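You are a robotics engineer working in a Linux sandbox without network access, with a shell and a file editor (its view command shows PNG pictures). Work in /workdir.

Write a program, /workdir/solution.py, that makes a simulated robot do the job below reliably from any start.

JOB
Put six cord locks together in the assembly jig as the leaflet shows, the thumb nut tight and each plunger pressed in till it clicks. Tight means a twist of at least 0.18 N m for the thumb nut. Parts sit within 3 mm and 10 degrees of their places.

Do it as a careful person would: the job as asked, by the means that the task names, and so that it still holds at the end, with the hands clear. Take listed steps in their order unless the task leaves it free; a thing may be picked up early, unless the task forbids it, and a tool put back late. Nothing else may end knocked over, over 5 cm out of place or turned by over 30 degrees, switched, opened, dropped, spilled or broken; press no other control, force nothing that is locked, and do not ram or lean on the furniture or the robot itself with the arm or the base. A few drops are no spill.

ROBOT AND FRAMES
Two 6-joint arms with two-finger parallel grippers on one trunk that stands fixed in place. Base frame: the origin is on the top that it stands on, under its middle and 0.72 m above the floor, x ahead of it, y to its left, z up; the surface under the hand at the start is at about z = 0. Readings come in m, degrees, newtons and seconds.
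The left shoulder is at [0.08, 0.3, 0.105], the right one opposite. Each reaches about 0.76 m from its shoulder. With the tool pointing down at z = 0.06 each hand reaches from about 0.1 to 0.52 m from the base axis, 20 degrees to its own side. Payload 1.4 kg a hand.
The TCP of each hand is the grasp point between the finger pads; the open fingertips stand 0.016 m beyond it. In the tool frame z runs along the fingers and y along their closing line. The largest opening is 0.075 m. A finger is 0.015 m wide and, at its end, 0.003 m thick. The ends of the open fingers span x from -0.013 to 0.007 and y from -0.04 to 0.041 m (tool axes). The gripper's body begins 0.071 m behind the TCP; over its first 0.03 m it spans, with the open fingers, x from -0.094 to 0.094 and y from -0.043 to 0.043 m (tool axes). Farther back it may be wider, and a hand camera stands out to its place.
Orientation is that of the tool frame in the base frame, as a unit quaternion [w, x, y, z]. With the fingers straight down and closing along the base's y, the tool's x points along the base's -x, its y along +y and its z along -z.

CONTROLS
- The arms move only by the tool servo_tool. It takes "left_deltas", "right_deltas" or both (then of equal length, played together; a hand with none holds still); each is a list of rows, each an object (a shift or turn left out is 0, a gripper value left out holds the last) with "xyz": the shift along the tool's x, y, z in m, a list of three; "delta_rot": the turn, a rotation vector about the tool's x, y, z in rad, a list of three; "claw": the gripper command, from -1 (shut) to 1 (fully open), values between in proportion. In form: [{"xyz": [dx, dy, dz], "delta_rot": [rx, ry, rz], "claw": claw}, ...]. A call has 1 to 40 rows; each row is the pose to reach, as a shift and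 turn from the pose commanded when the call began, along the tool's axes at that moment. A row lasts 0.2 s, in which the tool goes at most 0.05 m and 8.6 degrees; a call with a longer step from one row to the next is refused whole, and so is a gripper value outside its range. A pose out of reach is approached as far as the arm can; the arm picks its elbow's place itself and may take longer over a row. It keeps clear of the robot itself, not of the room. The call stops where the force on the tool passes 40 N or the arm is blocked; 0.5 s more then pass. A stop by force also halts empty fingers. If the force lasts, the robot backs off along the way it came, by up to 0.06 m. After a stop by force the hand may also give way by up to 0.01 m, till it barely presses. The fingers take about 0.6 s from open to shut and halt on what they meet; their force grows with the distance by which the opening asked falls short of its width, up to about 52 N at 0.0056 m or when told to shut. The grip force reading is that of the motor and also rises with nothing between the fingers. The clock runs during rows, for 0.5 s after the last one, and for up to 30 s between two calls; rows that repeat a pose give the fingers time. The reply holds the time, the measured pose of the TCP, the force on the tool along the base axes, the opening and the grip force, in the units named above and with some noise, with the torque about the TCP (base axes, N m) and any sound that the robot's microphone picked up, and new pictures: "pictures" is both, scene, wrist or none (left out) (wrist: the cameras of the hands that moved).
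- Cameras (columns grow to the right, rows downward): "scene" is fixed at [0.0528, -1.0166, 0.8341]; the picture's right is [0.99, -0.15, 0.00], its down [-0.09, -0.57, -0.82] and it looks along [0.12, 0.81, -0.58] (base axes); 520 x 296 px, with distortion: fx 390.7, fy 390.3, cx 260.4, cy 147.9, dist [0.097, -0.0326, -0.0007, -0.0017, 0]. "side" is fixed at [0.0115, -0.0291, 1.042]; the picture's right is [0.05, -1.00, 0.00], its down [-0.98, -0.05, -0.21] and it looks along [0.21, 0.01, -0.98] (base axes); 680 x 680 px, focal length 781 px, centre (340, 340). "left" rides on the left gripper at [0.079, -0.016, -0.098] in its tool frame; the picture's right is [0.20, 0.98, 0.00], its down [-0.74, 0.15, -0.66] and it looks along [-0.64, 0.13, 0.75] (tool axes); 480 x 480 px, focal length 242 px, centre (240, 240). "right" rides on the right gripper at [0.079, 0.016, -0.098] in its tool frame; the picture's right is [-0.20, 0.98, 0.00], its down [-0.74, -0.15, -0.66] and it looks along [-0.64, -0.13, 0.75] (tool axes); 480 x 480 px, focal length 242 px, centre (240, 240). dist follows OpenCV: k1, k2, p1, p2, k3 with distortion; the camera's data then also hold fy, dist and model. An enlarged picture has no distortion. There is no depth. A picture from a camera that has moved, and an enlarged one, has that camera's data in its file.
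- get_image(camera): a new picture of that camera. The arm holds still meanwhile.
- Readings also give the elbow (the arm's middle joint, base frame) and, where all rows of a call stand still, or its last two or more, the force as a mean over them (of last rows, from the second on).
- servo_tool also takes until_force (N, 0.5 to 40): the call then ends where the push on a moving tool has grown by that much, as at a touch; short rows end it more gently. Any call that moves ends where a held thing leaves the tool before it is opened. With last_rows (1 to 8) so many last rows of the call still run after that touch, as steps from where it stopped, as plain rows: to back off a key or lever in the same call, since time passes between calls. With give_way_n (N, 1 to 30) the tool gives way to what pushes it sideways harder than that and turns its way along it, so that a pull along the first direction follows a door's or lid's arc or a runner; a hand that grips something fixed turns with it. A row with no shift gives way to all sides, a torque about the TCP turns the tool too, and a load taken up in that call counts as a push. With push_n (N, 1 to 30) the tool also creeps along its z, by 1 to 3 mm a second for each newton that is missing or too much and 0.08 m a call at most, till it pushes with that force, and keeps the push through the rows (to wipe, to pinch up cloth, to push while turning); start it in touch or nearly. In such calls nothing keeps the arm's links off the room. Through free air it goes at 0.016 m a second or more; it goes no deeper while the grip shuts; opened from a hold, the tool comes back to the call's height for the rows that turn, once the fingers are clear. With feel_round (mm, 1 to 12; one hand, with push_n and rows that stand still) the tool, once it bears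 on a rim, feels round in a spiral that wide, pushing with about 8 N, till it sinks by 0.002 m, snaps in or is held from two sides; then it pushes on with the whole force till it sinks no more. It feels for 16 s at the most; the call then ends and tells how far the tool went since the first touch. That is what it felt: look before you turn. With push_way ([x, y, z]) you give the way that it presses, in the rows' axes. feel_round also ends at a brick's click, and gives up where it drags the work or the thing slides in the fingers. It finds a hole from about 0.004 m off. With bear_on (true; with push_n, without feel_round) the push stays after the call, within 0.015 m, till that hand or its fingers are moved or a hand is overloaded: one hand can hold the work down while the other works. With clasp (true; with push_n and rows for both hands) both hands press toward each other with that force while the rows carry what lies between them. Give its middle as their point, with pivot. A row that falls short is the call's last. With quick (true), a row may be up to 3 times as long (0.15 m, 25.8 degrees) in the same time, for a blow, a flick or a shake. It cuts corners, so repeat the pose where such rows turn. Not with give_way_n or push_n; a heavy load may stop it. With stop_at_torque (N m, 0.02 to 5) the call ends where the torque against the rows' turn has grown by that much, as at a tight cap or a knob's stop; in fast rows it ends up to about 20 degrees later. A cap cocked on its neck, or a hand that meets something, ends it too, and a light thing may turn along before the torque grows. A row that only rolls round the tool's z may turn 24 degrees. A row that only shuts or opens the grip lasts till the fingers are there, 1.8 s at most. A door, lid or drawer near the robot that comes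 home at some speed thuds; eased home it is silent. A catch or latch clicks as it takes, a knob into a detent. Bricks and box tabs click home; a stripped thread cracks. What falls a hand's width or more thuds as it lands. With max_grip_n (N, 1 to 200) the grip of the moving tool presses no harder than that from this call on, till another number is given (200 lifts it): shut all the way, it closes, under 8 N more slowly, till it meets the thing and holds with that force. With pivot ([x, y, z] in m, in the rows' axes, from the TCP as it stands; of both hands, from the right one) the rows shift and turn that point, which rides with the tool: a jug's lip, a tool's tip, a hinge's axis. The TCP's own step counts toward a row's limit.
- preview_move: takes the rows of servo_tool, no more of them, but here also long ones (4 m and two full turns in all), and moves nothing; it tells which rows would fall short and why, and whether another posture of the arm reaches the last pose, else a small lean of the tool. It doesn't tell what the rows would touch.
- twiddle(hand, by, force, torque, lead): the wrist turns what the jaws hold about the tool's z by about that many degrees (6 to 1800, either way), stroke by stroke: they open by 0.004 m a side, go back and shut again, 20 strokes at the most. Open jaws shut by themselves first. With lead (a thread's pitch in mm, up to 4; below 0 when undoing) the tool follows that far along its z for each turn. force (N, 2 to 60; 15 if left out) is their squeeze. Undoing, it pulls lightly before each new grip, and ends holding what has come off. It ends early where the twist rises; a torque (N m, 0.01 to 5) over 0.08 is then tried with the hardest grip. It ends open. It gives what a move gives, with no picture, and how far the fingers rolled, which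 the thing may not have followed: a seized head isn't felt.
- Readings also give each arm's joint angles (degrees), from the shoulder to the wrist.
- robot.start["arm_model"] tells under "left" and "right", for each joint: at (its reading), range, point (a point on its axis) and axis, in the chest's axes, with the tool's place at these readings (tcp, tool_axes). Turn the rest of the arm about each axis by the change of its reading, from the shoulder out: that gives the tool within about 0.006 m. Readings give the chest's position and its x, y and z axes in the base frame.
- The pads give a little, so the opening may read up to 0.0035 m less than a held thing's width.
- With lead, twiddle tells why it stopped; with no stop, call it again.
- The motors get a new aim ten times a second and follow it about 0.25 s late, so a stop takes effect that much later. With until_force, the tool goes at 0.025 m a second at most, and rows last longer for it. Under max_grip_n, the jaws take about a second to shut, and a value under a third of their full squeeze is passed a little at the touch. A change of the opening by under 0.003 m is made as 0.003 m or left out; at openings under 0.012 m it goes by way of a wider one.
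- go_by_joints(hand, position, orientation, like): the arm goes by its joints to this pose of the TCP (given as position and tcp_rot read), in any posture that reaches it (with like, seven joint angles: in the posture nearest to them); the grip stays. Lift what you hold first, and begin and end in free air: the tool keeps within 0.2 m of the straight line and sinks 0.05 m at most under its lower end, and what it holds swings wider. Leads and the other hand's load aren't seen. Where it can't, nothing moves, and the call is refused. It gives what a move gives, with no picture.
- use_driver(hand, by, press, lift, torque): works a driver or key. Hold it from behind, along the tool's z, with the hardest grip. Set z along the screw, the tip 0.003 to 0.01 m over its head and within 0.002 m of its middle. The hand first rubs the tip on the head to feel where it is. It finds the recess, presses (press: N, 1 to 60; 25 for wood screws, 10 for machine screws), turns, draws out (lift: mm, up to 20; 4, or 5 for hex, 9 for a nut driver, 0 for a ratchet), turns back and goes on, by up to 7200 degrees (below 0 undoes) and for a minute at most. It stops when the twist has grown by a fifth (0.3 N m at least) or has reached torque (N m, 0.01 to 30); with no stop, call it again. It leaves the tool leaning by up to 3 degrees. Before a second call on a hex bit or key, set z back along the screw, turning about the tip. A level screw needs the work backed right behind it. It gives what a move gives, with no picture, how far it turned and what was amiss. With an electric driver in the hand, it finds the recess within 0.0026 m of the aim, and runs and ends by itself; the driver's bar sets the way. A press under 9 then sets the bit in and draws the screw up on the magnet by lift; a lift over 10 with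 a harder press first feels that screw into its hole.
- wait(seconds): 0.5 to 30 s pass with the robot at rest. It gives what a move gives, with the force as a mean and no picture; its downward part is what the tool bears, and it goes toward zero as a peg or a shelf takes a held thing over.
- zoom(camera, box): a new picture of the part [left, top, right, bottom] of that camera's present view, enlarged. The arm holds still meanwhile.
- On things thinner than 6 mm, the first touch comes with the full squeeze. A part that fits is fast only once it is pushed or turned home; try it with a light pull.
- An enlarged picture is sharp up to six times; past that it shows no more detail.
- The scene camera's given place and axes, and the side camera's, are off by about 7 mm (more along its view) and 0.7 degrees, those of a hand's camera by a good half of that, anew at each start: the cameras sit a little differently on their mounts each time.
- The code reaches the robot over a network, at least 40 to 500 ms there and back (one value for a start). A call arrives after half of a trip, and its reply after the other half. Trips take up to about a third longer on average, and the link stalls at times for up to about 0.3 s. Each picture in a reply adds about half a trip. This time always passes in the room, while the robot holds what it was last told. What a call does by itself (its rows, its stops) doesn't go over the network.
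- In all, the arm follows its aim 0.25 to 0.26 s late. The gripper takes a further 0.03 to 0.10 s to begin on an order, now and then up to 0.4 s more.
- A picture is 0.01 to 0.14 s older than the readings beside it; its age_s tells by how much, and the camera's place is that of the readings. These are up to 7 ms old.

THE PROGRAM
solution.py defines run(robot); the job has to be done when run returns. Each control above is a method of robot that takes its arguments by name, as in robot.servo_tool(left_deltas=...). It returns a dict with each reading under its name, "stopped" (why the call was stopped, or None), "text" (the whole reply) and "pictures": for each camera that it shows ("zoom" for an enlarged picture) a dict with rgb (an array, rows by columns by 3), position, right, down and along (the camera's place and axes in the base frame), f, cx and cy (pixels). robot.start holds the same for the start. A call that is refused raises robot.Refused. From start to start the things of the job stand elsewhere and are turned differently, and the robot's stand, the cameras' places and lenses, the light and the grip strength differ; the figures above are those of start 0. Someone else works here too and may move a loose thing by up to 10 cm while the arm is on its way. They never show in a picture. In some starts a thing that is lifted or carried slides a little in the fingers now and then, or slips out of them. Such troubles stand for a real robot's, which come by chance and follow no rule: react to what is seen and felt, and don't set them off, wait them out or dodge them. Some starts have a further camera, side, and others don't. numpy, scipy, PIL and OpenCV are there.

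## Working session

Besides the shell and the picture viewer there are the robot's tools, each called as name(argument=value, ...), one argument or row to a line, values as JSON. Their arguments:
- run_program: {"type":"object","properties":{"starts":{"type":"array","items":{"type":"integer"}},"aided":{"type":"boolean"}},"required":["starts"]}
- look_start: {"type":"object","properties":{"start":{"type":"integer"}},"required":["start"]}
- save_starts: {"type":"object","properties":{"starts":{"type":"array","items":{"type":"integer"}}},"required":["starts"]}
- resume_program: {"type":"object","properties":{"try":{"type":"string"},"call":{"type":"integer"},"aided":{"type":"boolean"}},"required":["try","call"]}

Start 0 reads:
clock: 0.0
left_position: [0.3984, 0.298, 0.1316]
left_tcp_rot: [0.001, -0.001, 1.0, -0.002]
left_contact_force: [-1.7, 0.5, -1.5]
left_wrist_torque: [-0.01, -0.03, 0.01]
left_finger_gap: 0.075
left_gripper_force: 0.0
left_joint angles: [0.3, 24.9, 0.0, 72.6, 82.4, 89.8, 0.3]
left_elbow: [0.1909, 0.2988, 0.3439]
right_position: [0.3981, -0.2977, 0.1308]
right_tcp_rot: [0.001, 0.001, 1.0, 0.002]
right_contact_force: [-1.3, 0.3, 0.2]
right_wrist_torque: [0.01, -0.02, 0.02]
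right_finger_gap: 0.075
right_gripper_force: 0.0
right_joint angles: [0.2, 24.8, 0.0, 72.9, 82.2, 89.8, 0.3]
right_elbow: [0.191, -0.2999, 0.3448]
chest position: [0.0, -0.0001, 0.1049]
chest axes: [[1.0, 0.0, 0.0], [0.0, 1.0, 0.0], [0.0, 0.0, 1.0]]
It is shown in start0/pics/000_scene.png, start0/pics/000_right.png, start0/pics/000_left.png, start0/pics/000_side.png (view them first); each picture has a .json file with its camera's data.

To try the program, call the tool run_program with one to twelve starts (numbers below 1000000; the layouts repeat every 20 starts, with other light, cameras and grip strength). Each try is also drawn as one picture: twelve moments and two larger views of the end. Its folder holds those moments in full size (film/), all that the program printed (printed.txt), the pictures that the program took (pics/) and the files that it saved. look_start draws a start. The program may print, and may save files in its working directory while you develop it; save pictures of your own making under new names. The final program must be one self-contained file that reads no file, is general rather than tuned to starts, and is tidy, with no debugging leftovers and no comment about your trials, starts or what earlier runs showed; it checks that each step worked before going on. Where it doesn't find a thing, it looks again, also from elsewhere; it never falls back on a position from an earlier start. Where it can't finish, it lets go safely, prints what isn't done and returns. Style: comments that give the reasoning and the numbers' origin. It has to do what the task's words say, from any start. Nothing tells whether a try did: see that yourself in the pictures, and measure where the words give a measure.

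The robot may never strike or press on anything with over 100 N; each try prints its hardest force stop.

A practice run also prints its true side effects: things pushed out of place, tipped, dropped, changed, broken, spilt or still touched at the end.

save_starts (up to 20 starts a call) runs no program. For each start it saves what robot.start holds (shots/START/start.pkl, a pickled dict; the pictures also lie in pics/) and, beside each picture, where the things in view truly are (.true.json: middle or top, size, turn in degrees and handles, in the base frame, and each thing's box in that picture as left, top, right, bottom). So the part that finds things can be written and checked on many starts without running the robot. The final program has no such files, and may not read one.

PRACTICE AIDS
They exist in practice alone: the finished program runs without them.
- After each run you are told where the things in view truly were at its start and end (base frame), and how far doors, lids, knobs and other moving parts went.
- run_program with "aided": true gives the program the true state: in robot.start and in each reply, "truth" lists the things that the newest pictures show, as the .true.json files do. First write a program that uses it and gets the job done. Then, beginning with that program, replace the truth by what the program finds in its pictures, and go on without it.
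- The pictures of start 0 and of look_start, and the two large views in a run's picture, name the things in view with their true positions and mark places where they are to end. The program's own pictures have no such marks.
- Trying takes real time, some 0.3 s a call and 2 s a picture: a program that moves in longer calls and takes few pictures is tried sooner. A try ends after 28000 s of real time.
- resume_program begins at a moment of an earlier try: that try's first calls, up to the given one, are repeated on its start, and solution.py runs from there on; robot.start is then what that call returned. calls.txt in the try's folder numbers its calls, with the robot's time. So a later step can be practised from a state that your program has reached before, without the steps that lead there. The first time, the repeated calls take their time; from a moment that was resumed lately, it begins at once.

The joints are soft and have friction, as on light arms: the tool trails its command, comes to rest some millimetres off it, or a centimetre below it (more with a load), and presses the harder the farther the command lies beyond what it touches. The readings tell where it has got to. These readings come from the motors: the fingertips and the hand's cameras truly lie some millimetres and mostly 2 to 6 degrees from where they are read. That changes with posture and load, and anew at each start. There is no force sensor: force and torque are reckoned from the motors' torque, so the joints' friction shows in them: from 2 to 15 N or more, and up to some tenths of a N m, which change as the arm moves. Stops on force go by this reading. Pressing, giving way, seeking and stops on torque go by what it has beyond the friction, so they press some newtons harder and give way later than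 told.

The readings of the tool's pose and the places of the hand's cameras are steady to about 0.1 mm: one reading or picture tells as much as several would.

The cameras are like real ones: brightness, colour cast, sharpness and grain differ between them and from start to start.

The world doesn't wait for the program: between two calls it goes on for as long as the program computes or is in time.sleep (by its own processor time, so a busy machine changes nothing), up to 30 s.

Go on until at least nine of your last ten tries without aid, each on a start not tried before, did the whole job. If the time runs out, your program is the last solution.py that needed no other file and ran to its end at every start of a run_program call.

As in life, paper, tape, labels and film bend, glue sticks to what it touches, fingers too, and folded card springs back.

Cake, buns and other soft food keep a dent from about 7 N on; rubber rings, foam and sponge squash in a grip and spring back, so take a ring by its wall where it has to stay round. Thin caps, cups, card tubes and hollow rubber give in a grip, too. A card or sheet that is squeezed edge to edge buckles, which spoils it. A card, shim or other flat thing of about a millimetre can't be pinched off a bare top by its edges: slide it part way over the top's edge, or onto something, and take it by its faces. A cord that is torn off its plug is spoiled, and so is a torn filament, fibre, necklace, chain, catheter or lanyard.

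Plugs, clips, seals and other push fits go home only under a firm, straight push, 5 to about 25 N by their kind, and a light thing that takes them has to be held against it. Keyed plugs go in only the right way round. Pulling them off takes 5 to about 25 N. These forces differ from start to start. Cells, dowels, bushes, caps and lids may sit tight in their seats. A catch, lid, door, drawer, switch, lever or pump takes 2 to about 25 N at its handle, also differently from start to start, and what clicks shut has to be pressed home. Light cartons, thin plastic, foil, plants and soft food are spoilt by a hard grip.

```bash
cd /workdir; ls -laR . | head -60; cat start0/pics/*.json; nproc; free -g; python3 -V
```

```text
.:
total 16
drwxr-xr-x  4 agent agent 4096 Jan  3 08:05 .
drwxr-xr-x 22 root  root  4096 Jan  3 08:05 ..
drwxr-xr-x  2 agent agent 4096 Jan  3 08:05 pics
drwxr-xr-x  3 agent agent 4096 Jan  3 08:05 start0

./pics:
total 8
drwxr-xr-x 2 agent agent 4096 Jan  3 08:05 .
drwxr-xr-x 4 agent agent 4096 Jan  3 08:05 ..

./start0:
total 12
drwxr-xr-x 3 agent agent 4096 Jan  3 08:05 .
drwxr-xr-x 4 agent agent 4096 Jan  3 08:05 ..
drwxr-xr-x 2 agent agent 4096 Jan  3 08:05 pics

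./start0/pics:
total 1636
drwxr-xr-x 2 agent agent   4096 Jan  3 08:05 .
drwxr-xr-x 3 agent agent   4096 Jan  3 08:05 ..
-rw-r--r-- 1 agent agent    199 Jan  1  1970 000_left.json
-rw-r--r-- 1 agent agent 316293 Jan  1  1970 000_left.png
-rw-r--r-- 1 agent agent    198 Jan  1  1970 000_right.json
-rw-r--r-- 1 agent agent 324894 Jan  1  1970 000_right.png
-rw-r--r-- 1 agent agent    277 Jan  1  1970 000_scene.json
-rw-r--r-- 1 agent agent 266155 Jan  1  1970 000_scene.png
-rw-r--r-- 1 agent agent    198 Jan  1  1970 000_side.json
-rw-r--r-- 1 agent agent 733659 Jan  1  1970 000_side.png
{"position": [0.3198, 0.2813, 0.2292], "right": [-0.2048, 0.9788, -0.0028], "down": [0.7373, 0.1562, 0.6573], "along": [0.6438, 0.1326, -0.7536], "f": 242.1, "cx": 240.0, "cy": 240.0, "age_s": 0.128}{"position": [0.3195, -0.2823, 0.2299], "right": [0.204, 0.9789, 0.0044], "down": [0.7377, -0.1567, 0.6567], "along": [0.6436, -0.1307, -0.7541], "f": 242.1, "cx": 240.0, "cy": 240.0, "age_s": 0.11}{"position": [0.0528, -1.0166, 0.8341], "right": [0.9885, -0.151, 0.0], "down": [-0.0869, -0.5689, -0.8178], "along": [0.1235, 0.8084, -0.5755], "f": 390.7, "cx": 260.4, "cy": 147.9, "fy": 390.3, "dist": [0.097, -0.0326, -0.0007, -0.0017, 0], "model": "radial", "age_s": 0.108}{"position": [0.0115, -0.0291, 1.042], "right": [0.0504, -0.9987, 0.0], "down": [-0.9774, -0.0494, -0.2055], "along": [0.2052, 0.0104, -0.9787], "f": 780.7, "cx": 340.0, "cy": 340.0, "age_s": 0.135}2
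               total        used        free      shared  buff/cache   available
Mem:               3           0           3           0           0           3
Swap:              0           0           0
Python 3.13.15
```

View /workdir/start0/pics/000_scene.png

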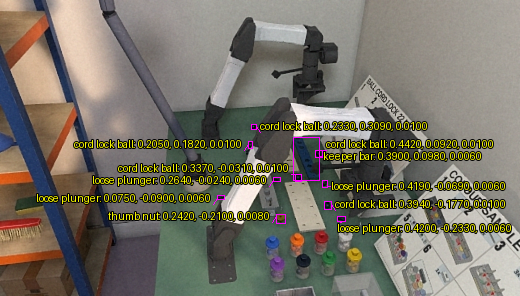

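View /workdir/start0/pics/000_side.png

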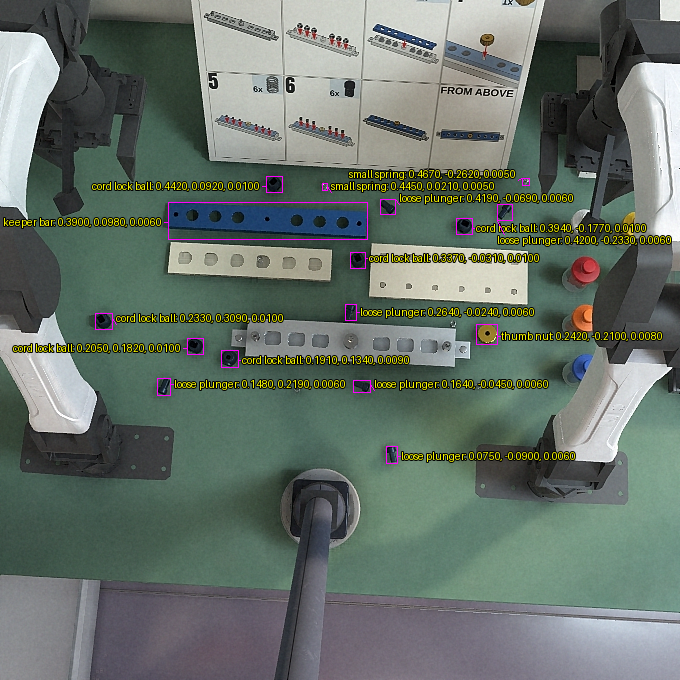

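View /workdir/start0/pics/000_left.png

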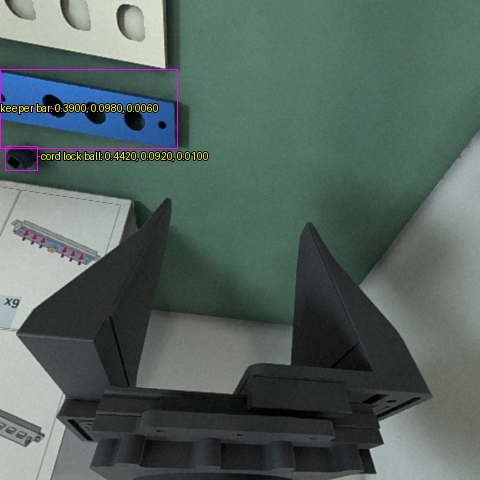

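View /workdir/start0/pics/000_right.png

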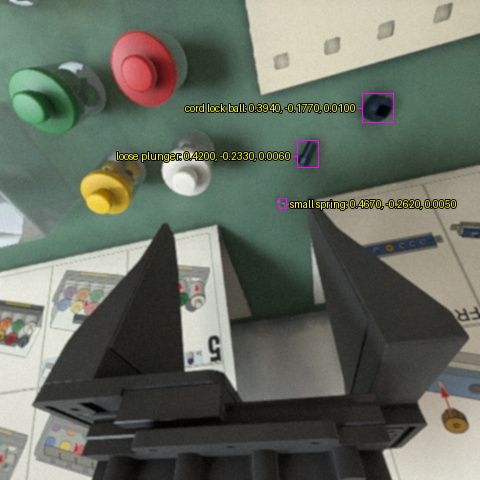

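save_starts(
  starts=[0,1,2,3,4,5,6,7,8,9,10,11,12,13,14,15,16,17,18,19],
)

```text
shots/0: start.pkl, pics/000_scene.true.json, pics/000_right.true.json, pics/000_left.true.json, pics/000_side.true.json
shots/1: start.pkl, pics/000_scene.true.json, pics/000_right.true.json, pics/000_left.true.json, pics/000_side.true.json
shots/2: start.pkl, pics/000_scene.true.json, pics/000_right.true.json, pics/000_left.true.json, pics/000_side.true.json
shots/3: start.pkl, pics/000_scene.true.json, pics/000_right.true.json, pics/000_left.true.json, pics/000_side.true.json
shots/4: start.pkl, pics/000_scene.true.json, pics/000_right.true.json, pics/000_left.true.json, pics/000_side.true.json
shots/5: start.pkl, pics/000_scene.true.json, pics/000_right.true.json, pics/000_left.true.json, pics/000_side.true.json
shots/6: start.pkl, pics/000_scene.true.json, pics/000_right.true.json, pics/000_left.true.json, pics/000_side.true.json
shots/7: start.pkl, pics/000_scene.true.json, pics/000_right.true.json, pics/000_left.true.json, pics/000_side.true.json
shots/8: start.pkl, pics/000_scene.true.json, pics/000_right.true.json, pics/000_left.true.json, pics/000_side.true.json
shots/9: start.pkl, pics/000_scene.true.json, pics/000_right.true.json, pics/000_left.true.json, pics/000_side.true.json
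shots/10: start.pkl, pics/000_scene.true.json, pics/000_right.true.json, pics/000_left.true.json, pics/000_side.true.json
shots/11: start.pkl, pics/000_scene.true.json, pics/000_right.true.json, pics/000_left.true.json, pics/000_side.true.json
shots/12: start.pkl, pics/000_scene.true.json, pics/000_right.true.json, pics/000_left.true.json, pics/000_side.true.json
shots/13: start.pkl, pics/000_scene.true.json, pics/000_right.true.json, pics/000_left.true.json, pics/000_side.true.json
shots/14: start.pkl, pics/000_scene.true.json, pics/000_right.true.json, pics/000_left.true.json, pics/000_side.true.json
shots/15: start.pkl, pics/000_scene.true.json, pics/000_right.true.json, pics/000_left.true.json, pics/000_side.true.json
shots/16: start.pkl, pics/000_scene.true.json, pics/000_right.true.json, pics/000_left.true.json, pics/000_side.true.json
shots/17: start.pkl, pics/000_scene.true.json, pics/000_right.true.json, pics/000_left.true.json, pics/000_side.true.json
shots/18: start.pkl, pics/000_scene.true.json, pics/000_right.true.json, pics/000_left.true.json, pics/000_side.true.json
shots/19: start.pkl, pics/000_scene.true.json, pics/000_right.true.json, pics/000_left.true.json, pics/000_side.true.json
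```

```bash
cd /workdir; ls shots/0 shots/0/pics; cat shots/0/pics/000_side.true.json; echo; python3 -c "
import pickle
s=pickle.load(open('shots/0/start.pkl','rb'))
for k,v in s.items():
    if k=='pictures':
        for c,p in v.items(): print(c,{a:(b if a!='rgb' else b.shape) for a,b in p.items()})
    else: print(k,':',v)
"; pip list 2>/dev/null; which gcc g++ cc clang
```

```text
shots/0:
pics
start.pkl

shots/0/pics:
000_left.json
000_left.png
000_left.true.json
000_right.json
000_right.png
000_right.true.json
000_scene.json
000_scene.png
000_scene.true.json
000_side.json
000_side.png
000_side.true.json
{"time_s": 0.0, "things": [{"name": "keeper bar", "centre": [0.39, 0.098, 0.006], "size": [0.276, 0.036, 0.011], "yaw": -90.0, "tilt": 0, "foot_top_z": [0.0, 0.011], "box": [168, 202, 367, 239]}, {"name": "cord lock ball", "centre": [0.442, 0.092, 0.01], "size": [0.022, 0.018, 0.02], "yaw": -42.0, "tilt": 0, "foot_top_z": [0.0, 0.021], "box": [266, 176, 282, 192]}, {"name": "small spring", "centre": [0.445, 0.021, 0.005], "size": [0.007, 0.007, 0.01], "yaw": -56.0, "tilt": 0, "foot_top_z": [0.0, 0.01], "box": [322, 183, 327, 190]}, {"name": "cord lock ball", "centre": [0.205, 0.182, 0.01], "size": [0.022, 0.018, 0.02], "yaw": 73.0, "tilt": 0, "foot_top_z": [0.0, 0.021], "box": [187, 338, 203, 354]}, {"name": "cord lock ball", "centre": [0.233, 0.309, 0.01], "size": [0.022, 0.018, 0.02], "yaw": 35.0, "tilt": 0, "foot_top_z": [0.0, 0.021], "box": [95, 313, 112, 329]}, {"name": "small spring", "centre": [0.467, -0.262, 0.005], "size": [0.007, 0.007, 0.01], "yaw": -94.0, "tilt": 0, "foot_top_z": [0.0, 0.01], "box": [522, 178, 529, 185]}, {"name": "cord lock ball", "centre": [0.191, 0.134, 0.009], "size": [0.022, 0.018, 0.02], "yaw": 77.0, "tilt": 90, "foot_top_z": [0.0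, 0.018], "box": [221, 350, 238, 367]}, {"name": "cord lock ball", "centre": [0.337, -0.031, 0.01], "size": [0.022, 0.018, 0.02], "yaw": -153.0, "tilt": 0, "foot_top_z": [0.0, 0.021], "box": [350, 252, 365, 268]}, {"name": "cord lock ball", "centre": [0.394, -0.177, 0.01], "size": [0.022, 0.018, 0.02], "yaw": -115.0, "tilt": 0, "foot_top_z": [0.0, 0.021], "box": [456, 218, 472, 234]}, {"name": "thumb nut", "centre": [0.242, -0.21, 0.008], "size": [0.026, 0.026, 0.016], "yaw": 103.0, "tilt": 0, "foot_top_z": [0.0, 0.016], "box": [476, 324, 497, 344]}, {"name": "loose plunger", "centre": [0.148, 0.219, 0.006], "size": [0.013, 0.013, 0.021], "yaw": -16.0, "tilt": 84, "foot_top_z": [-0.001, 0.014], "box": [157, 378, 170, 395]}, {"name": "loose plunger", "centre": [0.264, -0.024, 0.006], "size": [0.013, 0.013, 0.021], "yaw": 167.0, "tilt": 84, "foot_top_z": [-0.001, 0.014], "box": [345, 304, 356, 320]}, {"name": "loose plunger", "centre": [0.419, -0.069, 0.006], "size": [0.013, 0.013, 0.021], "yaw": 51.0, "tilt": 84, "foot_top_z": [-0.001, 0.014], "box": [380, 199, 395, 214]}, {"name": "loose plunger", "centre": [0.164, -0.045, 0.006], "size": [0.013, 0.013, 0.021], "yaw": 70.0, "tilt": 84, "foot_top_z": [-0.001, 0.014], "box": [353, 380, 370, 392]}, {"name": "loose plunger", "centre": [0.42, -0.233, 0.006], "size": [0.013, 0.013, 0.021], "yaw": 146.0, "tilt": 84, "foot_top_z": [-0.001, 0.014], "box": [497, 204, 512, 220]}, {"name": "loose plunger", "centre": [0.075, -0.09, 0.006], "size": [0.013, 0.013, 0.021], "yaw": -165.0, "tilt": 84, "foot_top_z": [-0.001, 0.014], "box": [386, 446, 397, 463]}]}
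stopped : None
text : clock: 0.0
left_position: [0.3984, 0.298, 0.1316]
left_tcp_rot: [0.001, -0.001, 1.0, -0.002]
left_contact_force: [-1.7, 0.5, -1.5]
left_wrist_torque: [-0.01, -0.03, 0.01]
left_finger_gap: 0.075
left_gripper_force: 0.0
left_joint angles: [0.3, 24.9, 0.0, 72.6, 82.4, 89.8, 0.3]
left_elbow: [0.1909, 0.2988, 0.3439]
right_position: [0.3981, -0.2977, 0.1308]
right_tcp_rot: [0.001, 0.001, 1.0, 0.002]
right_contact_force: [-1.3, 0.3, 0.2]
right_wrist_torque: [0.01, -0.02, 0.02]
right_finger_gap: 0.075
right_gripper_force: 0.0
right_joint angles: [0.2, 24.8, 0.0, 72.9, 82.2, 89.8, 0.3]
right_elbow: [0.191, -0.2999, 0.3448]
chest position: [0.0, -0.0001, 0.1049]
chest axes: [[1.0, 0.0, 0.0], [0.0, 1.0, 0.0], [0.0, 0.0, 1.0]]
clock : 0.0
left_position : [0.3984, 0.298, 0.1316]
left_tcp_rot : [0.001, -0.001, 1.0, -0.002]
left_contact_force : [-1.7, 0.5, -1.5]
left_wrist_torque : [-0.01, -0.03, 0.01]
left_finger_gap : 0.075
left_gripper_force : 0.0
left_joint angles : [0.3, 24.9, 0.0, 72.6, 82.4, 89.8, 0.3]
left_elbow : [0.1909, 0.2988, 0.3439]
right_position : [0.3981, -0.2977, 0.1308]
right_tcp_rot : [0.001, 0.001, 1.0, 0.002]
right_contact_force : [-1.3, 0.3, 0.2]
right_wrist_torque : [0.01, -0.02, 0.02]
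right_finger_gap : 0.075
right_gripper_force : 0.0
right_joint angles : [0.2, 24.8, 0.0, 72.9, 82.2, 89.8, 0.3]
right_elbow : [0.191, -0.2999, 0.3448]
chest position : [0.0, -0.0001, 0.1049]
chest axes : [[1.0, 0.0, 0.0], [0.0, 1.0, 0.0], [0.0, 0.0, 1.0]]
scene {'position': array([ 0.0528, -1.0166,  0.8341]), 'right': array([ 0.9885, -0.151 ,  0.    ]), 'down': array([-0.0869, -0.5689, -0.8178]), 'along': array([ 0.1235,  0.8084, -0.5755]), 'f': 390.7, 'cx': 260.4, 'cy': 147.9, 'fy': 390.3, 'dist': array([ 0.097 , -0.0326, -0.0007, -0.0017,  0.    ]), 'model': 'radial', 'age_s': 0.108, 'rgb': (296, 520, 3)}
right {'position': array([ 0.3195, -0.2823,  0.2299]), 'right': array([0.204 , 0.9789, 0.0044]), 'down': array([ 0.7377, -0.1567,  0.6567]), 'along': array([ 0.6436, -0.1307, -0.7541]), 'f': 242.1, 'cx': 240.0, 'cy': 240.0, 'age_s': 0.11, 'rgb': (480, 480, 3)}
left {'position': array([0.3198, 0.2813, 0.2292]), 'right': array([-0.2048,  0.9788, -0.0028]), 'down': array([0.7373, 0.1562, 0.6573]), 'along': array([ 0.6438,  0.1326, -0.7536]), 'f': 242.1, 'cx': 240.0, 'cy': 240.0, 'age_s': 0.128, 'rgb': (480, 480, 3)}
side {'position': array([ 0.0115, -0.0291,  1.042 ]), 'right': array([ 0.0504, -0.9987,  0.    ]), 'down': array([-0.9774, -0.0494, -0.2055]), 'along': array([ 0.2052,  0.0104, -0.9787]), 'f': 780.7, 'cx': 340.0, 'cy': 340.0, 'age_s': 0.135, 'rgb': (680, 680, 3)}
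arm_model : {'left': {'at': [0.25, 24.92, 0.0, 72.61, 82.37, 89.84, 0.34], 'range': [[-148.0, 173.0], [-88.0, 118.0], [0.0, 0.0], [2.0, 175.0], [-88.0, 88.0], [2.0, 178.0], [-118.0, 118.0]], 'point': [[0.06, 0.3, -0.0409], [0.08, 0.2999, 0.0], [0.08, 0.2999, 0.0], [0.1912, 0.2994, 0.2395], [0.442, 0.2983, 0.2669], [0.4816, 0.2982, 0.193], [0.4422, 0.2982, 0.1576]], 'axis': [[0.0, 0.0, -1.0], [0.0044, 1.0, 0.0], [0.0, 0.0, 0.0], [0.0044, 1.0, 0.0], [0.0044, 1.0, 0.0], [1.0, -0.0044, 0.002], [-0.002, 0.0028, 1.0]], 'slides': [False, False, False, False, False, False, False], 'tcp': [0.3984, 0.2978, 0.0265], 'tool_axes': [[-1.0, -0.0016, -0.002], [-0.0016, 1.0, -0.0028], [0.002, -0.0028, -1.0]]}, 'right': {'at': [0.2, 24.85, 0.0, 72.88, 82.19, 89.75, 0.3], 'range': [[-148.0, 173.0], [-88.0, 118.0], [0.0, 0.0], [2.0, 175.0], [-88.0, 88.0], [2.0, 178.0], [-118.0, 118.0]], 'point': [[0.06, -0.3, -0.0409], [0.08, -0.2999, 0.0], [0.08, -0.2999, 0.0], [0.1909, -0.2995, 0.2396], [0.4418, -0.2986, 0.2661], [0.4814, -0.2985, 0.1922], [0.4419, -0.2985, 0.1568]], 'axis': [[0.0, 0.0, 1.0], [-0.0035, 1.0, 0.0], [0.0, 0.0, 0.0], [-0.0035, 1.0, 0.0], [-0.0035, 1.0, 0.0], [-1.0, -0.0035, -0.0015], [0.0015, 0.0043, -1.0]], 'slides': [False, False, False, False, False, False, False], 'tcp': [0.3981, -0.2979, 0.0257], 'tool_axes': [[-1.0, 0.0018, -0.0015], [0.0018, 1.0, 0.0043], [0.0015, 0.0043, -1.0]]}}which: no gcc in (/usr/local/sbin:/usr/local/bin:/usr/sbin:/usr/bin:/sbin:/bin)
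which: no g++ in (/usr/local/sbin:/usr/local/bin:/usr/sbin:/usr/bin:/sbin:/bin)
which: no cc in (/usr/local/sbin:/usr/local/bin:/usr/sbin:/usr/bin:/sbin:/bin)
which: no clang in (/usr/local/sbin:/usr/local/bin:/usr/sbin:/usr/bin:/sbin:/bin)
```

```bash
cd /workdir; python3 -c "
import numpy, scipy, cv2, PIL; print(numpy.__version__, scipy.__version__, cv2.__version__, PIL.__version__)
import pkgutil; print([m.name for m in pkgutil.iter_modules() if 'site-packages' in str(m.module_finder)])
"
cat > /tmp/lst.py <<'E'
import json,glob,pickle
for s in range(20):
    th={}
    for f in glob.glob(f'shots/{s}/pics/*.true.json'):
        for t in json.load(open(f))['things']:
            th[(t['name'],tuple(t['centre']))]=t
    st=pickle.load(open(f'shots/{s}/start.pkl','rb'))
    print('==',s,list(st['pictures']),st['pictures']['scene']['position'],st['pictures']['side']['position'],st['left_position'],st['chest position'])
    for k in sorted(th):
        t=th[k]; print('  ',t['name'],t['centre'],t['size'],t['yaw'],t['tilt'],t['foot_top_z'],[ (a,b) for a,b in t.items() if a not in ('name','centre','size','yaw','tilt','foot_top_z','box')])
E
python3 /tmp/lst.py > /tmp/lst.txt; head -80 /tmp/lst.txt; grep == /tmp/lst.txt
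```

```text
2.3.5 1.16.1 4.12.0 12.3.0
['OpenGL', 'PIL', 'absl', 'etils', 'fsspec', 'glfw', 'importlib_resources', 'mujoco', 'numpy', 'scipy', 'typing_extensions', 'zipp']
== 0 ['scene', 'right', 'left', 'side'] [ 0.0528 -1.0166  0.8341] [ 0.0115 -0.0291  1.042 ] [0.3984, 0.298, 0.1316] [0.0, -0.0001, 0.1049]
   cord lock ball [0.191, 0.134, 0.009] [0.022, 0.018, 0.02] 77.0 90 [0.0, 0.018] []
   cord lock ball [0.205, 0.182, 0.01] [0.022, 0.018, 0.02] 73.0 0 [0.0, 0.021] []
   cord lock ball [0.233, 0.309, 0.01] [0.022, 0.018, 0.02] 35.0 0 [0.0, 0.021] []
   cord lock ball [0.337, -0.031, 0.01] [0.022, 0.018, 0.02] -153.0 0 [0.0, 0.021] []
   cord lock ball [0.394, -0.177, 0.01] [0.022, 0.018, 0.02] -115.0 0 [0.0, 0.021] []
   cord lock ball [0.442, 0.092, 0.01] [0.022, 0.018, 0.02] -42.0 0 [0.0, 0.021] []
   keeper bar [0.39, 0.098, 0.006] [0.276, 0.036, 0.011] -90.0 0 [0.0, 0.011] []
   loose plunger [0.075, -0.09, 0.006] [0.013, 0.013, 0.021] -165.0 84 [-0.001, 0.014] []
   loose plunger [0.148, 0.219, 0.006] [0.013, 0.013, 0.021] -16.0 84 [-0.001, 0.014] []
   loose plunger [0.164, -0.045, 0.006] [0.013, 0.013, 0.021] 70.0 84 [-0.001, 0.014] []
   loose plunger [0.264, -0.024, 0.006] [0.013, 0.013, 0.021] 167.0 84 [-0.001, 0.014] []
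   loose plunger [0.419, -0.069, 0.006] [0.013, 0.013, 0.021] 51.0 84 [-0.001, 0.014] []
   loose plunger [0.42, -0.233, 0.006] [0.013, 0.013, 0.021] 146.0 84 [-0.001, 0.014] []
   small spring [0.445, 0.021, 0.005] [0.007, 0.007, 0.01] -56.0 0 [0.0, 0.01] []
   small spring [0.467, -0.262, 0.005] [0.007, 0.007, 0.01] -94.0 0 [0.0, 0.01] []
   thumb nut [0.242, -0.21, 0.008] [0.026, 0.026, 0.016] 103.0 0 [0.0, 0.016] []
== 1 ['scene', 'right', 'left', 'side'] [-0.3256 -0.3898  0.7622] [-0.0727  0.1002  1.0424] [0.3989, 0.2979, 0.1149] [-0.0, -0.0002, 0.1049]
   cord lock ball [0.201, 0.306, 0.01] [0.022, 0.018, 0.02] -63.0 0 [0.0, 0.021] []
   cord lock ball [0.229, 0.436, 0.01] [0.022, 0.018, 0.02] -37.0 0 [0.0, 0.021] []
   cord lock ball [0.259, 0.164, 0.01] [0.022, 0.018, 0.02] 113.0 0 [0.0, 0.021] []
   cord lock ball [0.409, -0.031, 0.01] [0.022, 0.018, 0.02] -67.0 0 [0.0, 0.021] []
   cord lock ball [0.414, 0.012, 0.01] [0.022, 0.018, 0.02] -132.0 0 [0.0, 0.021] []
   cord lock ball [0.419, -0.084, 0.01] [0.022, 0.018, 0.02] 97.0 0 [0.0, 0.021] []
   keeper bar [0.389, 0.211, 0.006] [0.276, 0.036, 0.011] -93.0 0 [0.0, 0.011] []
   loose plunger [0.129, 0.041, 0.006] [0.013, 0.013, 0.021] -63.0 84 [-0.001, 0.014] []
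   loose plunger [0.152, -0.141, 0.006] [0.013, 0.013, 0.021] 11.0 84 [-0.001, 0.014] []
   loose plunger [0.306, 0.084, 0.006] [0.013, 0.013, 0.021] -178.0 84 [-0.001, 0.014] []
   loose plunger [0.317, -0.202, 0.006] [0.013, 0.013, 0.021] 110.0 79 [-0.003, 0.014] []
   loose plunger [0.44, -0.144, 0.006] [0.013, 0.013, 0.021] 19.0 84 [-0.001, 0.014] []
   loose plunger [0.449, -0.211, 0.006] [0.013, 0.013, 0.021] -87.0 84 [-0.001, 0.014] []
   small spring [0.34, 0.144, 0.005] [0.007, 0.007, 0.01] 58.0 0 [0.0, 0.01] []
   small spring [0.447, 0.176, 0.005] [0.007, 0.007, 0.01] 165.0 0 [0.0, 0.01] []
   thumb nut [0.232, -0.116, 0.008] [0.026, 0.026, 0.016] -80.0 0 [0.0, 0.016] []
== 2 ['scene', 'right', 'left', 'side'] [ 0.5652 -0.4545  0.8108] [ 0.1264 -0.0241  1.0236] [0.3996, 0.2977, 0.116] [0.0001, -0.0001, 0.105]
   cord lock ball [0.177, 0.234, 0.01] [0.022, 0.018, 0.02] -104.0 0 [0.0, 0.021] []
   cord lock ball [0.22, 0.128, 0.01] [0.022, 0.018, 0.02] -86.0 0 [0.0, 0.021] []
   cord lock ball [0.225, 0.009, 0.01] [0.022, 0.018, 0.02] -60.0 0 [0.0, 0.021] []
   cord lock ball [0.312, -0.071, 0.01] [0.022, 0.018, 0.02] -101.0 0 [0.0, 0.021] []
   cord lock ball [0.331, 0.308, 0.01] [0.022, 0.018, 0.02] -6.0 0 [0.0, 0.021] []
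   cord lock ball [0.419, 0.317, 0.01] [0.022, 0.018, 0.02] -26.0 0 [0.0, 0.021] []
   keeper bar [0.462, 0.114, 0.006] [0.276, 0.036, 0.011] -96.0 0 [0.0, 0.011] []
   loose plunger [0.127, -0.168, 0.006] [0.013, 0.013, 0.021] -128.0 84 [-0.001, 0.014] []
   loose plunger [0.162, -0.24, 0.006] [0.013, 0.013, 0.021] 1.0 84 [-0.001, 0.014] []
   loose plunger [0.212, -0.032, 0.006] [0.013, 0.013, 0.021] -7.0 84 [-0.001, 0.014] []
   loose plunger [0.259, -0.225, 0.006] [0.013, 0.013, 0.021] 145.0 84 [-0.001, 0.014] []
   loose plunger [0.335, 0.027, 0.006] [0.013, 0.013, 0.021] 1.0 84 [-0.001, 0.014] []
   loose plunger [0.459, -0.131, 0.006] [0.013, 0.013, 0.021] 45.0 84 [-0.001, 0.014] []
   small spring [0.479, -0.088, 0.005] [0.007, 0.007, 0.01] 140.0 0 [0.0, 0.01] []
   small spring [0.499, -0.184, 0.005] [0.007, 0.007, 0.01] 24.0 0 [0.0, 0.01] []
   thumb nut [0.129, -0.107, 0.008] [0.026, 0.026, 0.016] 111.0 0 [0.0, 0.016] []
== 3 ['scene', 'right', 'left', 'side'] [-0.3089 -0.7719  0.8296] [ 0.0705 -0.0723  0.9859] [0.3968, 0.2977, 0.1317] [0.0001, -0.0001, 0.1052]
   cord lock ball [0.231, 0.099, 0.01] [0.022, 0.018, 0.02] 46.0 0 [0.0, 0.021] []
   cord lock ball [0.312, 0.079, 0.01] [0.022, 0.018, 0.02] -140.0 0 [0.0, 0.021] []
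   cord lock ball [0.324, -0.055, 0.01] [0.022, 0.018, 0.02] -90.0 0 [0.0, 0.021] []
   cord lock ball [0.373, 0.017, 0.01] [0.022, 0.018, 0.02] -128.0 68 [-0.005, 0.026] []
   cord lock ball [0.384, 0.343, 0.01] [0.022, 0.018, 0.02] -12.0 0 [0.0, 0.021] []
   cord lock ball [0.499, 0.163, 0.01] [0.022, 0.018, 0.02] 68.0 0 [0.0, 0.021] []
   keeper bar [0.44, 0.148, 0.006] [0.276, 0.036, 0.011] -90.0 0 [0.0, 0.011] []
   loose plunger [0.173, 0.027, 0.006] [0.013, 0.013, 0.021] -79.0 84 [-0.001, 0.014] []
   loose plunger [0.218, -0.082, 0.006] [0.013, 0.013, 0.021] 154.0 84 [-0.001, 0.014] []
   loose plunger [0.49, -0.096, 0.006] [0.013, 0.013, 0.021] 90.0 84 [-0.001, 0.014] []
   small spring [0.185, 0.176, 0.005] [0.007, 0.007, 0.01] 45.0 0 [0.0, 0.01] []
   small spring [0.193, 0.127, 0.005] [0.007, 0.007, 0.01] 90.0 0 [0.0, 0.01] []
   small spring [0.316, 0.039, 0.005] [0.007, 0.007, 0.01] 45.0 0 [0.0, 0.01] []
   small spring [0.466, -0.178, 0.005] [0.007, 0.007, 0.01] -130.0 0 [0.0, 0.01] []
   small spring [0.499, -0.029, 0.005] [0.007, 0.007, 0.01] -162.0 0 [0.0, 0.01] []
   thumb nut [0.134, -0.199, 0.008] [0.026, 0.026, 0.016] 28.0 0 [0.0, 0.016] []
== 4 ['scene', 'right', 'left', 'side'] [ 0.5702 -0.3384  0.8786] [-0.0412 -0.3871  0.8787] [0.3985, 0.2976, 0.1312] [-0.0001, -0.0001, 0.105]
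   cord lock ball [0.139, 0.371, 0.01] [0.022, 0.018, 0.02] 141.0 0 [0.0, 0.021] []
   cord lock ball [0.229, 0.051, 0.01] [0.022, 0.018, 0.02] -14.0 0 [0.0, 0.021] []
   cord lock ball [0.307, 0.106, 0.01] [0.022, 0.018, 0.02] 22.0 0 [0.0, 0.021] []
   cord lock ball [0.334, 0.474, 0.01] [0.022, 0.018, 0.02] -109.0 0 [0.0, 0.021] []
   cord lock ball [0.393, 0.165, 0.01] [0.022, 0.018, 0.02] 54.0 0 [0.0, 0.021] []
   cord lock ball [0.436, 0.009, 0.009] [0.022, 0.018, 0.02] 88.0 90 [0.0, 0.018] []
   keeper bar [0.44, 0.248, 0.006] [0.276, 0.036, 0.011] -90.0 0 [0.0, 0.011] []
   loose plunger [0.165, -0.015, 0.006] [0.013, 0.013, 0.021] 38.0 84 [-0.001, 0.014] []
   loose plunger [0.219, -0.059, 0.006] [0.013, 0.013, 0.021] -73.0 84 [-0.001, 0.014] []
   small spring [0.182, -0.171, 0.005] [0.007, 0.007, 0.01] 61.0 0 [0.0, 0.01] []
   small spring [0.209, 0.13, 0.005] [0.007, 0.007, 0.01] -167.0 0 [0.0, 0.01] []
== 0 ['scene', 'right', 'left', 'side'] [ 0.0528 -1.0166  0.8341] [ 0.0115 -0.0291  1.042 ] [0.3984, 0.298, 0.1316] [0.0, -0.0001, 0.1049]
== 1 ['scene', 'right', 'left', 'side'] [-0.3256 -0.3898  0.7622] [-0.0727  0.1002  1.0424] [0.3989, 0.2979, 0.1149] [-0.0, -0.0002, 0.1049]
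== 2 ['scene', 'right', 'left', 'side'] [ 0.5652 -0.4545  0.8108] [ 0.1264 -0.0241  1.0236] [0.3996, 0.2977, 0.116] [0.0001, -0.0001, 0.105]
== 3 ['scene', 'right', 'left', 'side'] [-0.3089 -0.7719  0.8296] [ 0.0705 -0.0723  0.9859] [0.3968, 0.2977, 0.1317] [0.0001, -0.0001, 0.1052]
== 4 ['scene', 'right', 'left', 'side'] [ 0.5702 -0.3384  0.8786] [-0.0412 -0.3871  0.8787] [0.3985, 0.2976, 0.1312] [-0.0001, -0.0001, 0.105]
== 5 ['scene', 'right', 'left', 'side'] [ 0.5217 -0.4914  0.8327] [-0.1328 -0.3166  1.3291] [0.3979, 0.2977, 0.1312] [-0.0001, 0.0001, 0.1051]
== 6 ['scene', 'right', 'left', 'side'] [-0.2843 -0.4726  0.6241] [-0.0133 -0.0048  1.0199] [0.3985, 0.2979, 0.1308] [-0.0001, 0.0002, 0.1049]
== 7 ['scene', 'right', 'left', 'side'] [-0.1214 -0.3505  0.8709] [ 0.6032 -0.2785  0.8705] [0.3976, 0.2978, 0.1307] [-0.0001, -0.0, 0.105]
== 8 ['scene', 'right', 'left', 'side'] [-0.1473 -0.5088  0.7223] [0.0194 0.0407 0.9995] [0.3974, 0.2979, 0.1326] [-0.0001, -0.0001, 0.105]
== 9 ['scene', 'right', 'left', 'side'] [-0.0411 -0.4387  0.8767] [ 0.5767 -0.3886  0.8763] [0.3977, 0.2979, 0.1354] [-0.0, 0.0, 0.105]
== 10 ['scene', 'right', 'left', 'side'] [-0.2571 -0.3991  0.8936] [0.0763 0.094  1.1325] [0.3989, 0.298, 0.122] [-0.0, 0.0, 0.105]
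== 11 ['scene', 'right', 'left', 'side'] [ 0.0651 -0.0469  1.0077] [0.5674 0.0683 1.3464] [0.3992, 0.2975, 0.1117] [0.0, 0.0001, 0.1052]
== 12 ['scene', 'right', 'left', 'side'] [ 0.095  -0.4902  0.8893] [0.0516 0.1446 1.0258] [0.3984, 0.2978, 0.1353] [0.0001, -0.0001, 0.1052]
== 13 ['scene', 'right', 'left', 'side'] [-0.3884 -0.7947  0.741 ] [ 0.0905 -0.2016  0.9648] [0.3986, 0.2974, 0.1313] [0.0001, -0.0, 0.1049]
== 14 ['scene', 'right', 'left', 'side'] [-0.1269 -0.3698  0.862 ] [ 0.6012 -0.3336  0.887 ] [0.3984, 0.2978, 0.1318] [0.0001, 0.0, 0.1049]
== 15 ['scene', 'right', 'left', 'side'] [-0.1278 -0.4461  0.7797] [-0.0674  0.1922  0.9538] [0.3983, 0.2978, 0.1268] [0.0001, -0.0001, 0.105]
== 16 ['scene', 'right', 'left', 'side'] [ 0.1122 -0.0133  1.0045] [ 0.2766 -0.7867  0.3982] [0.3982, 0.2978, 0.1349] [0.0001, -0.0001, 0.1051]
== 17 ['scene', 'right', 'left', 'side'] [ 0.5598 -0.3942  0.8673] [-0.0073  0.4062  0.8677] [0.3982, 0.2977, 0.1312] [0.0001, -0.0, 0.105]
== 18 ['scene', 'right', 'left', 'side'] [ 0.518  -0.3326  0.8675] [-0.1307  0.4078  0.8676] [0.3983, 0.298, 0.1334] [-0.0, -0.0, 0.1049]
== 19 ['scene', 'right', 'left', 'side'] [0.0759 0.0567 0.9917] [ 0.5771 -0.0105  1.33  ] [0.3978, 0.2974, 0.1341] [-0.0001, 0.0001, 0.105]
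```

```bash
cd /workdir; mkdir -p v; python3 -c "
import cv2,numpy as np
for k in range(2):
    ims=[cv2.imread(f'shots/{s}/pics/000_side.png')[60:500] for s in range(k*6,k*6+6)]
    cv2.imwrite(f'v/side{k}.png',np.vstack([np.hstack(ims[i*2:i*2+2]) for i in range(3)]))
ims=[cv2.resize(cv2.imread(f'shots/{s}/pics/000_scene.png'),(520,296)) for s in range(12)]
cv2.imwrite(f'v/scene.png',np.vstack([np.hstack(ims[i*3:i*3+3]) for i in range(4)]))
"
```

```text
(no output)
```

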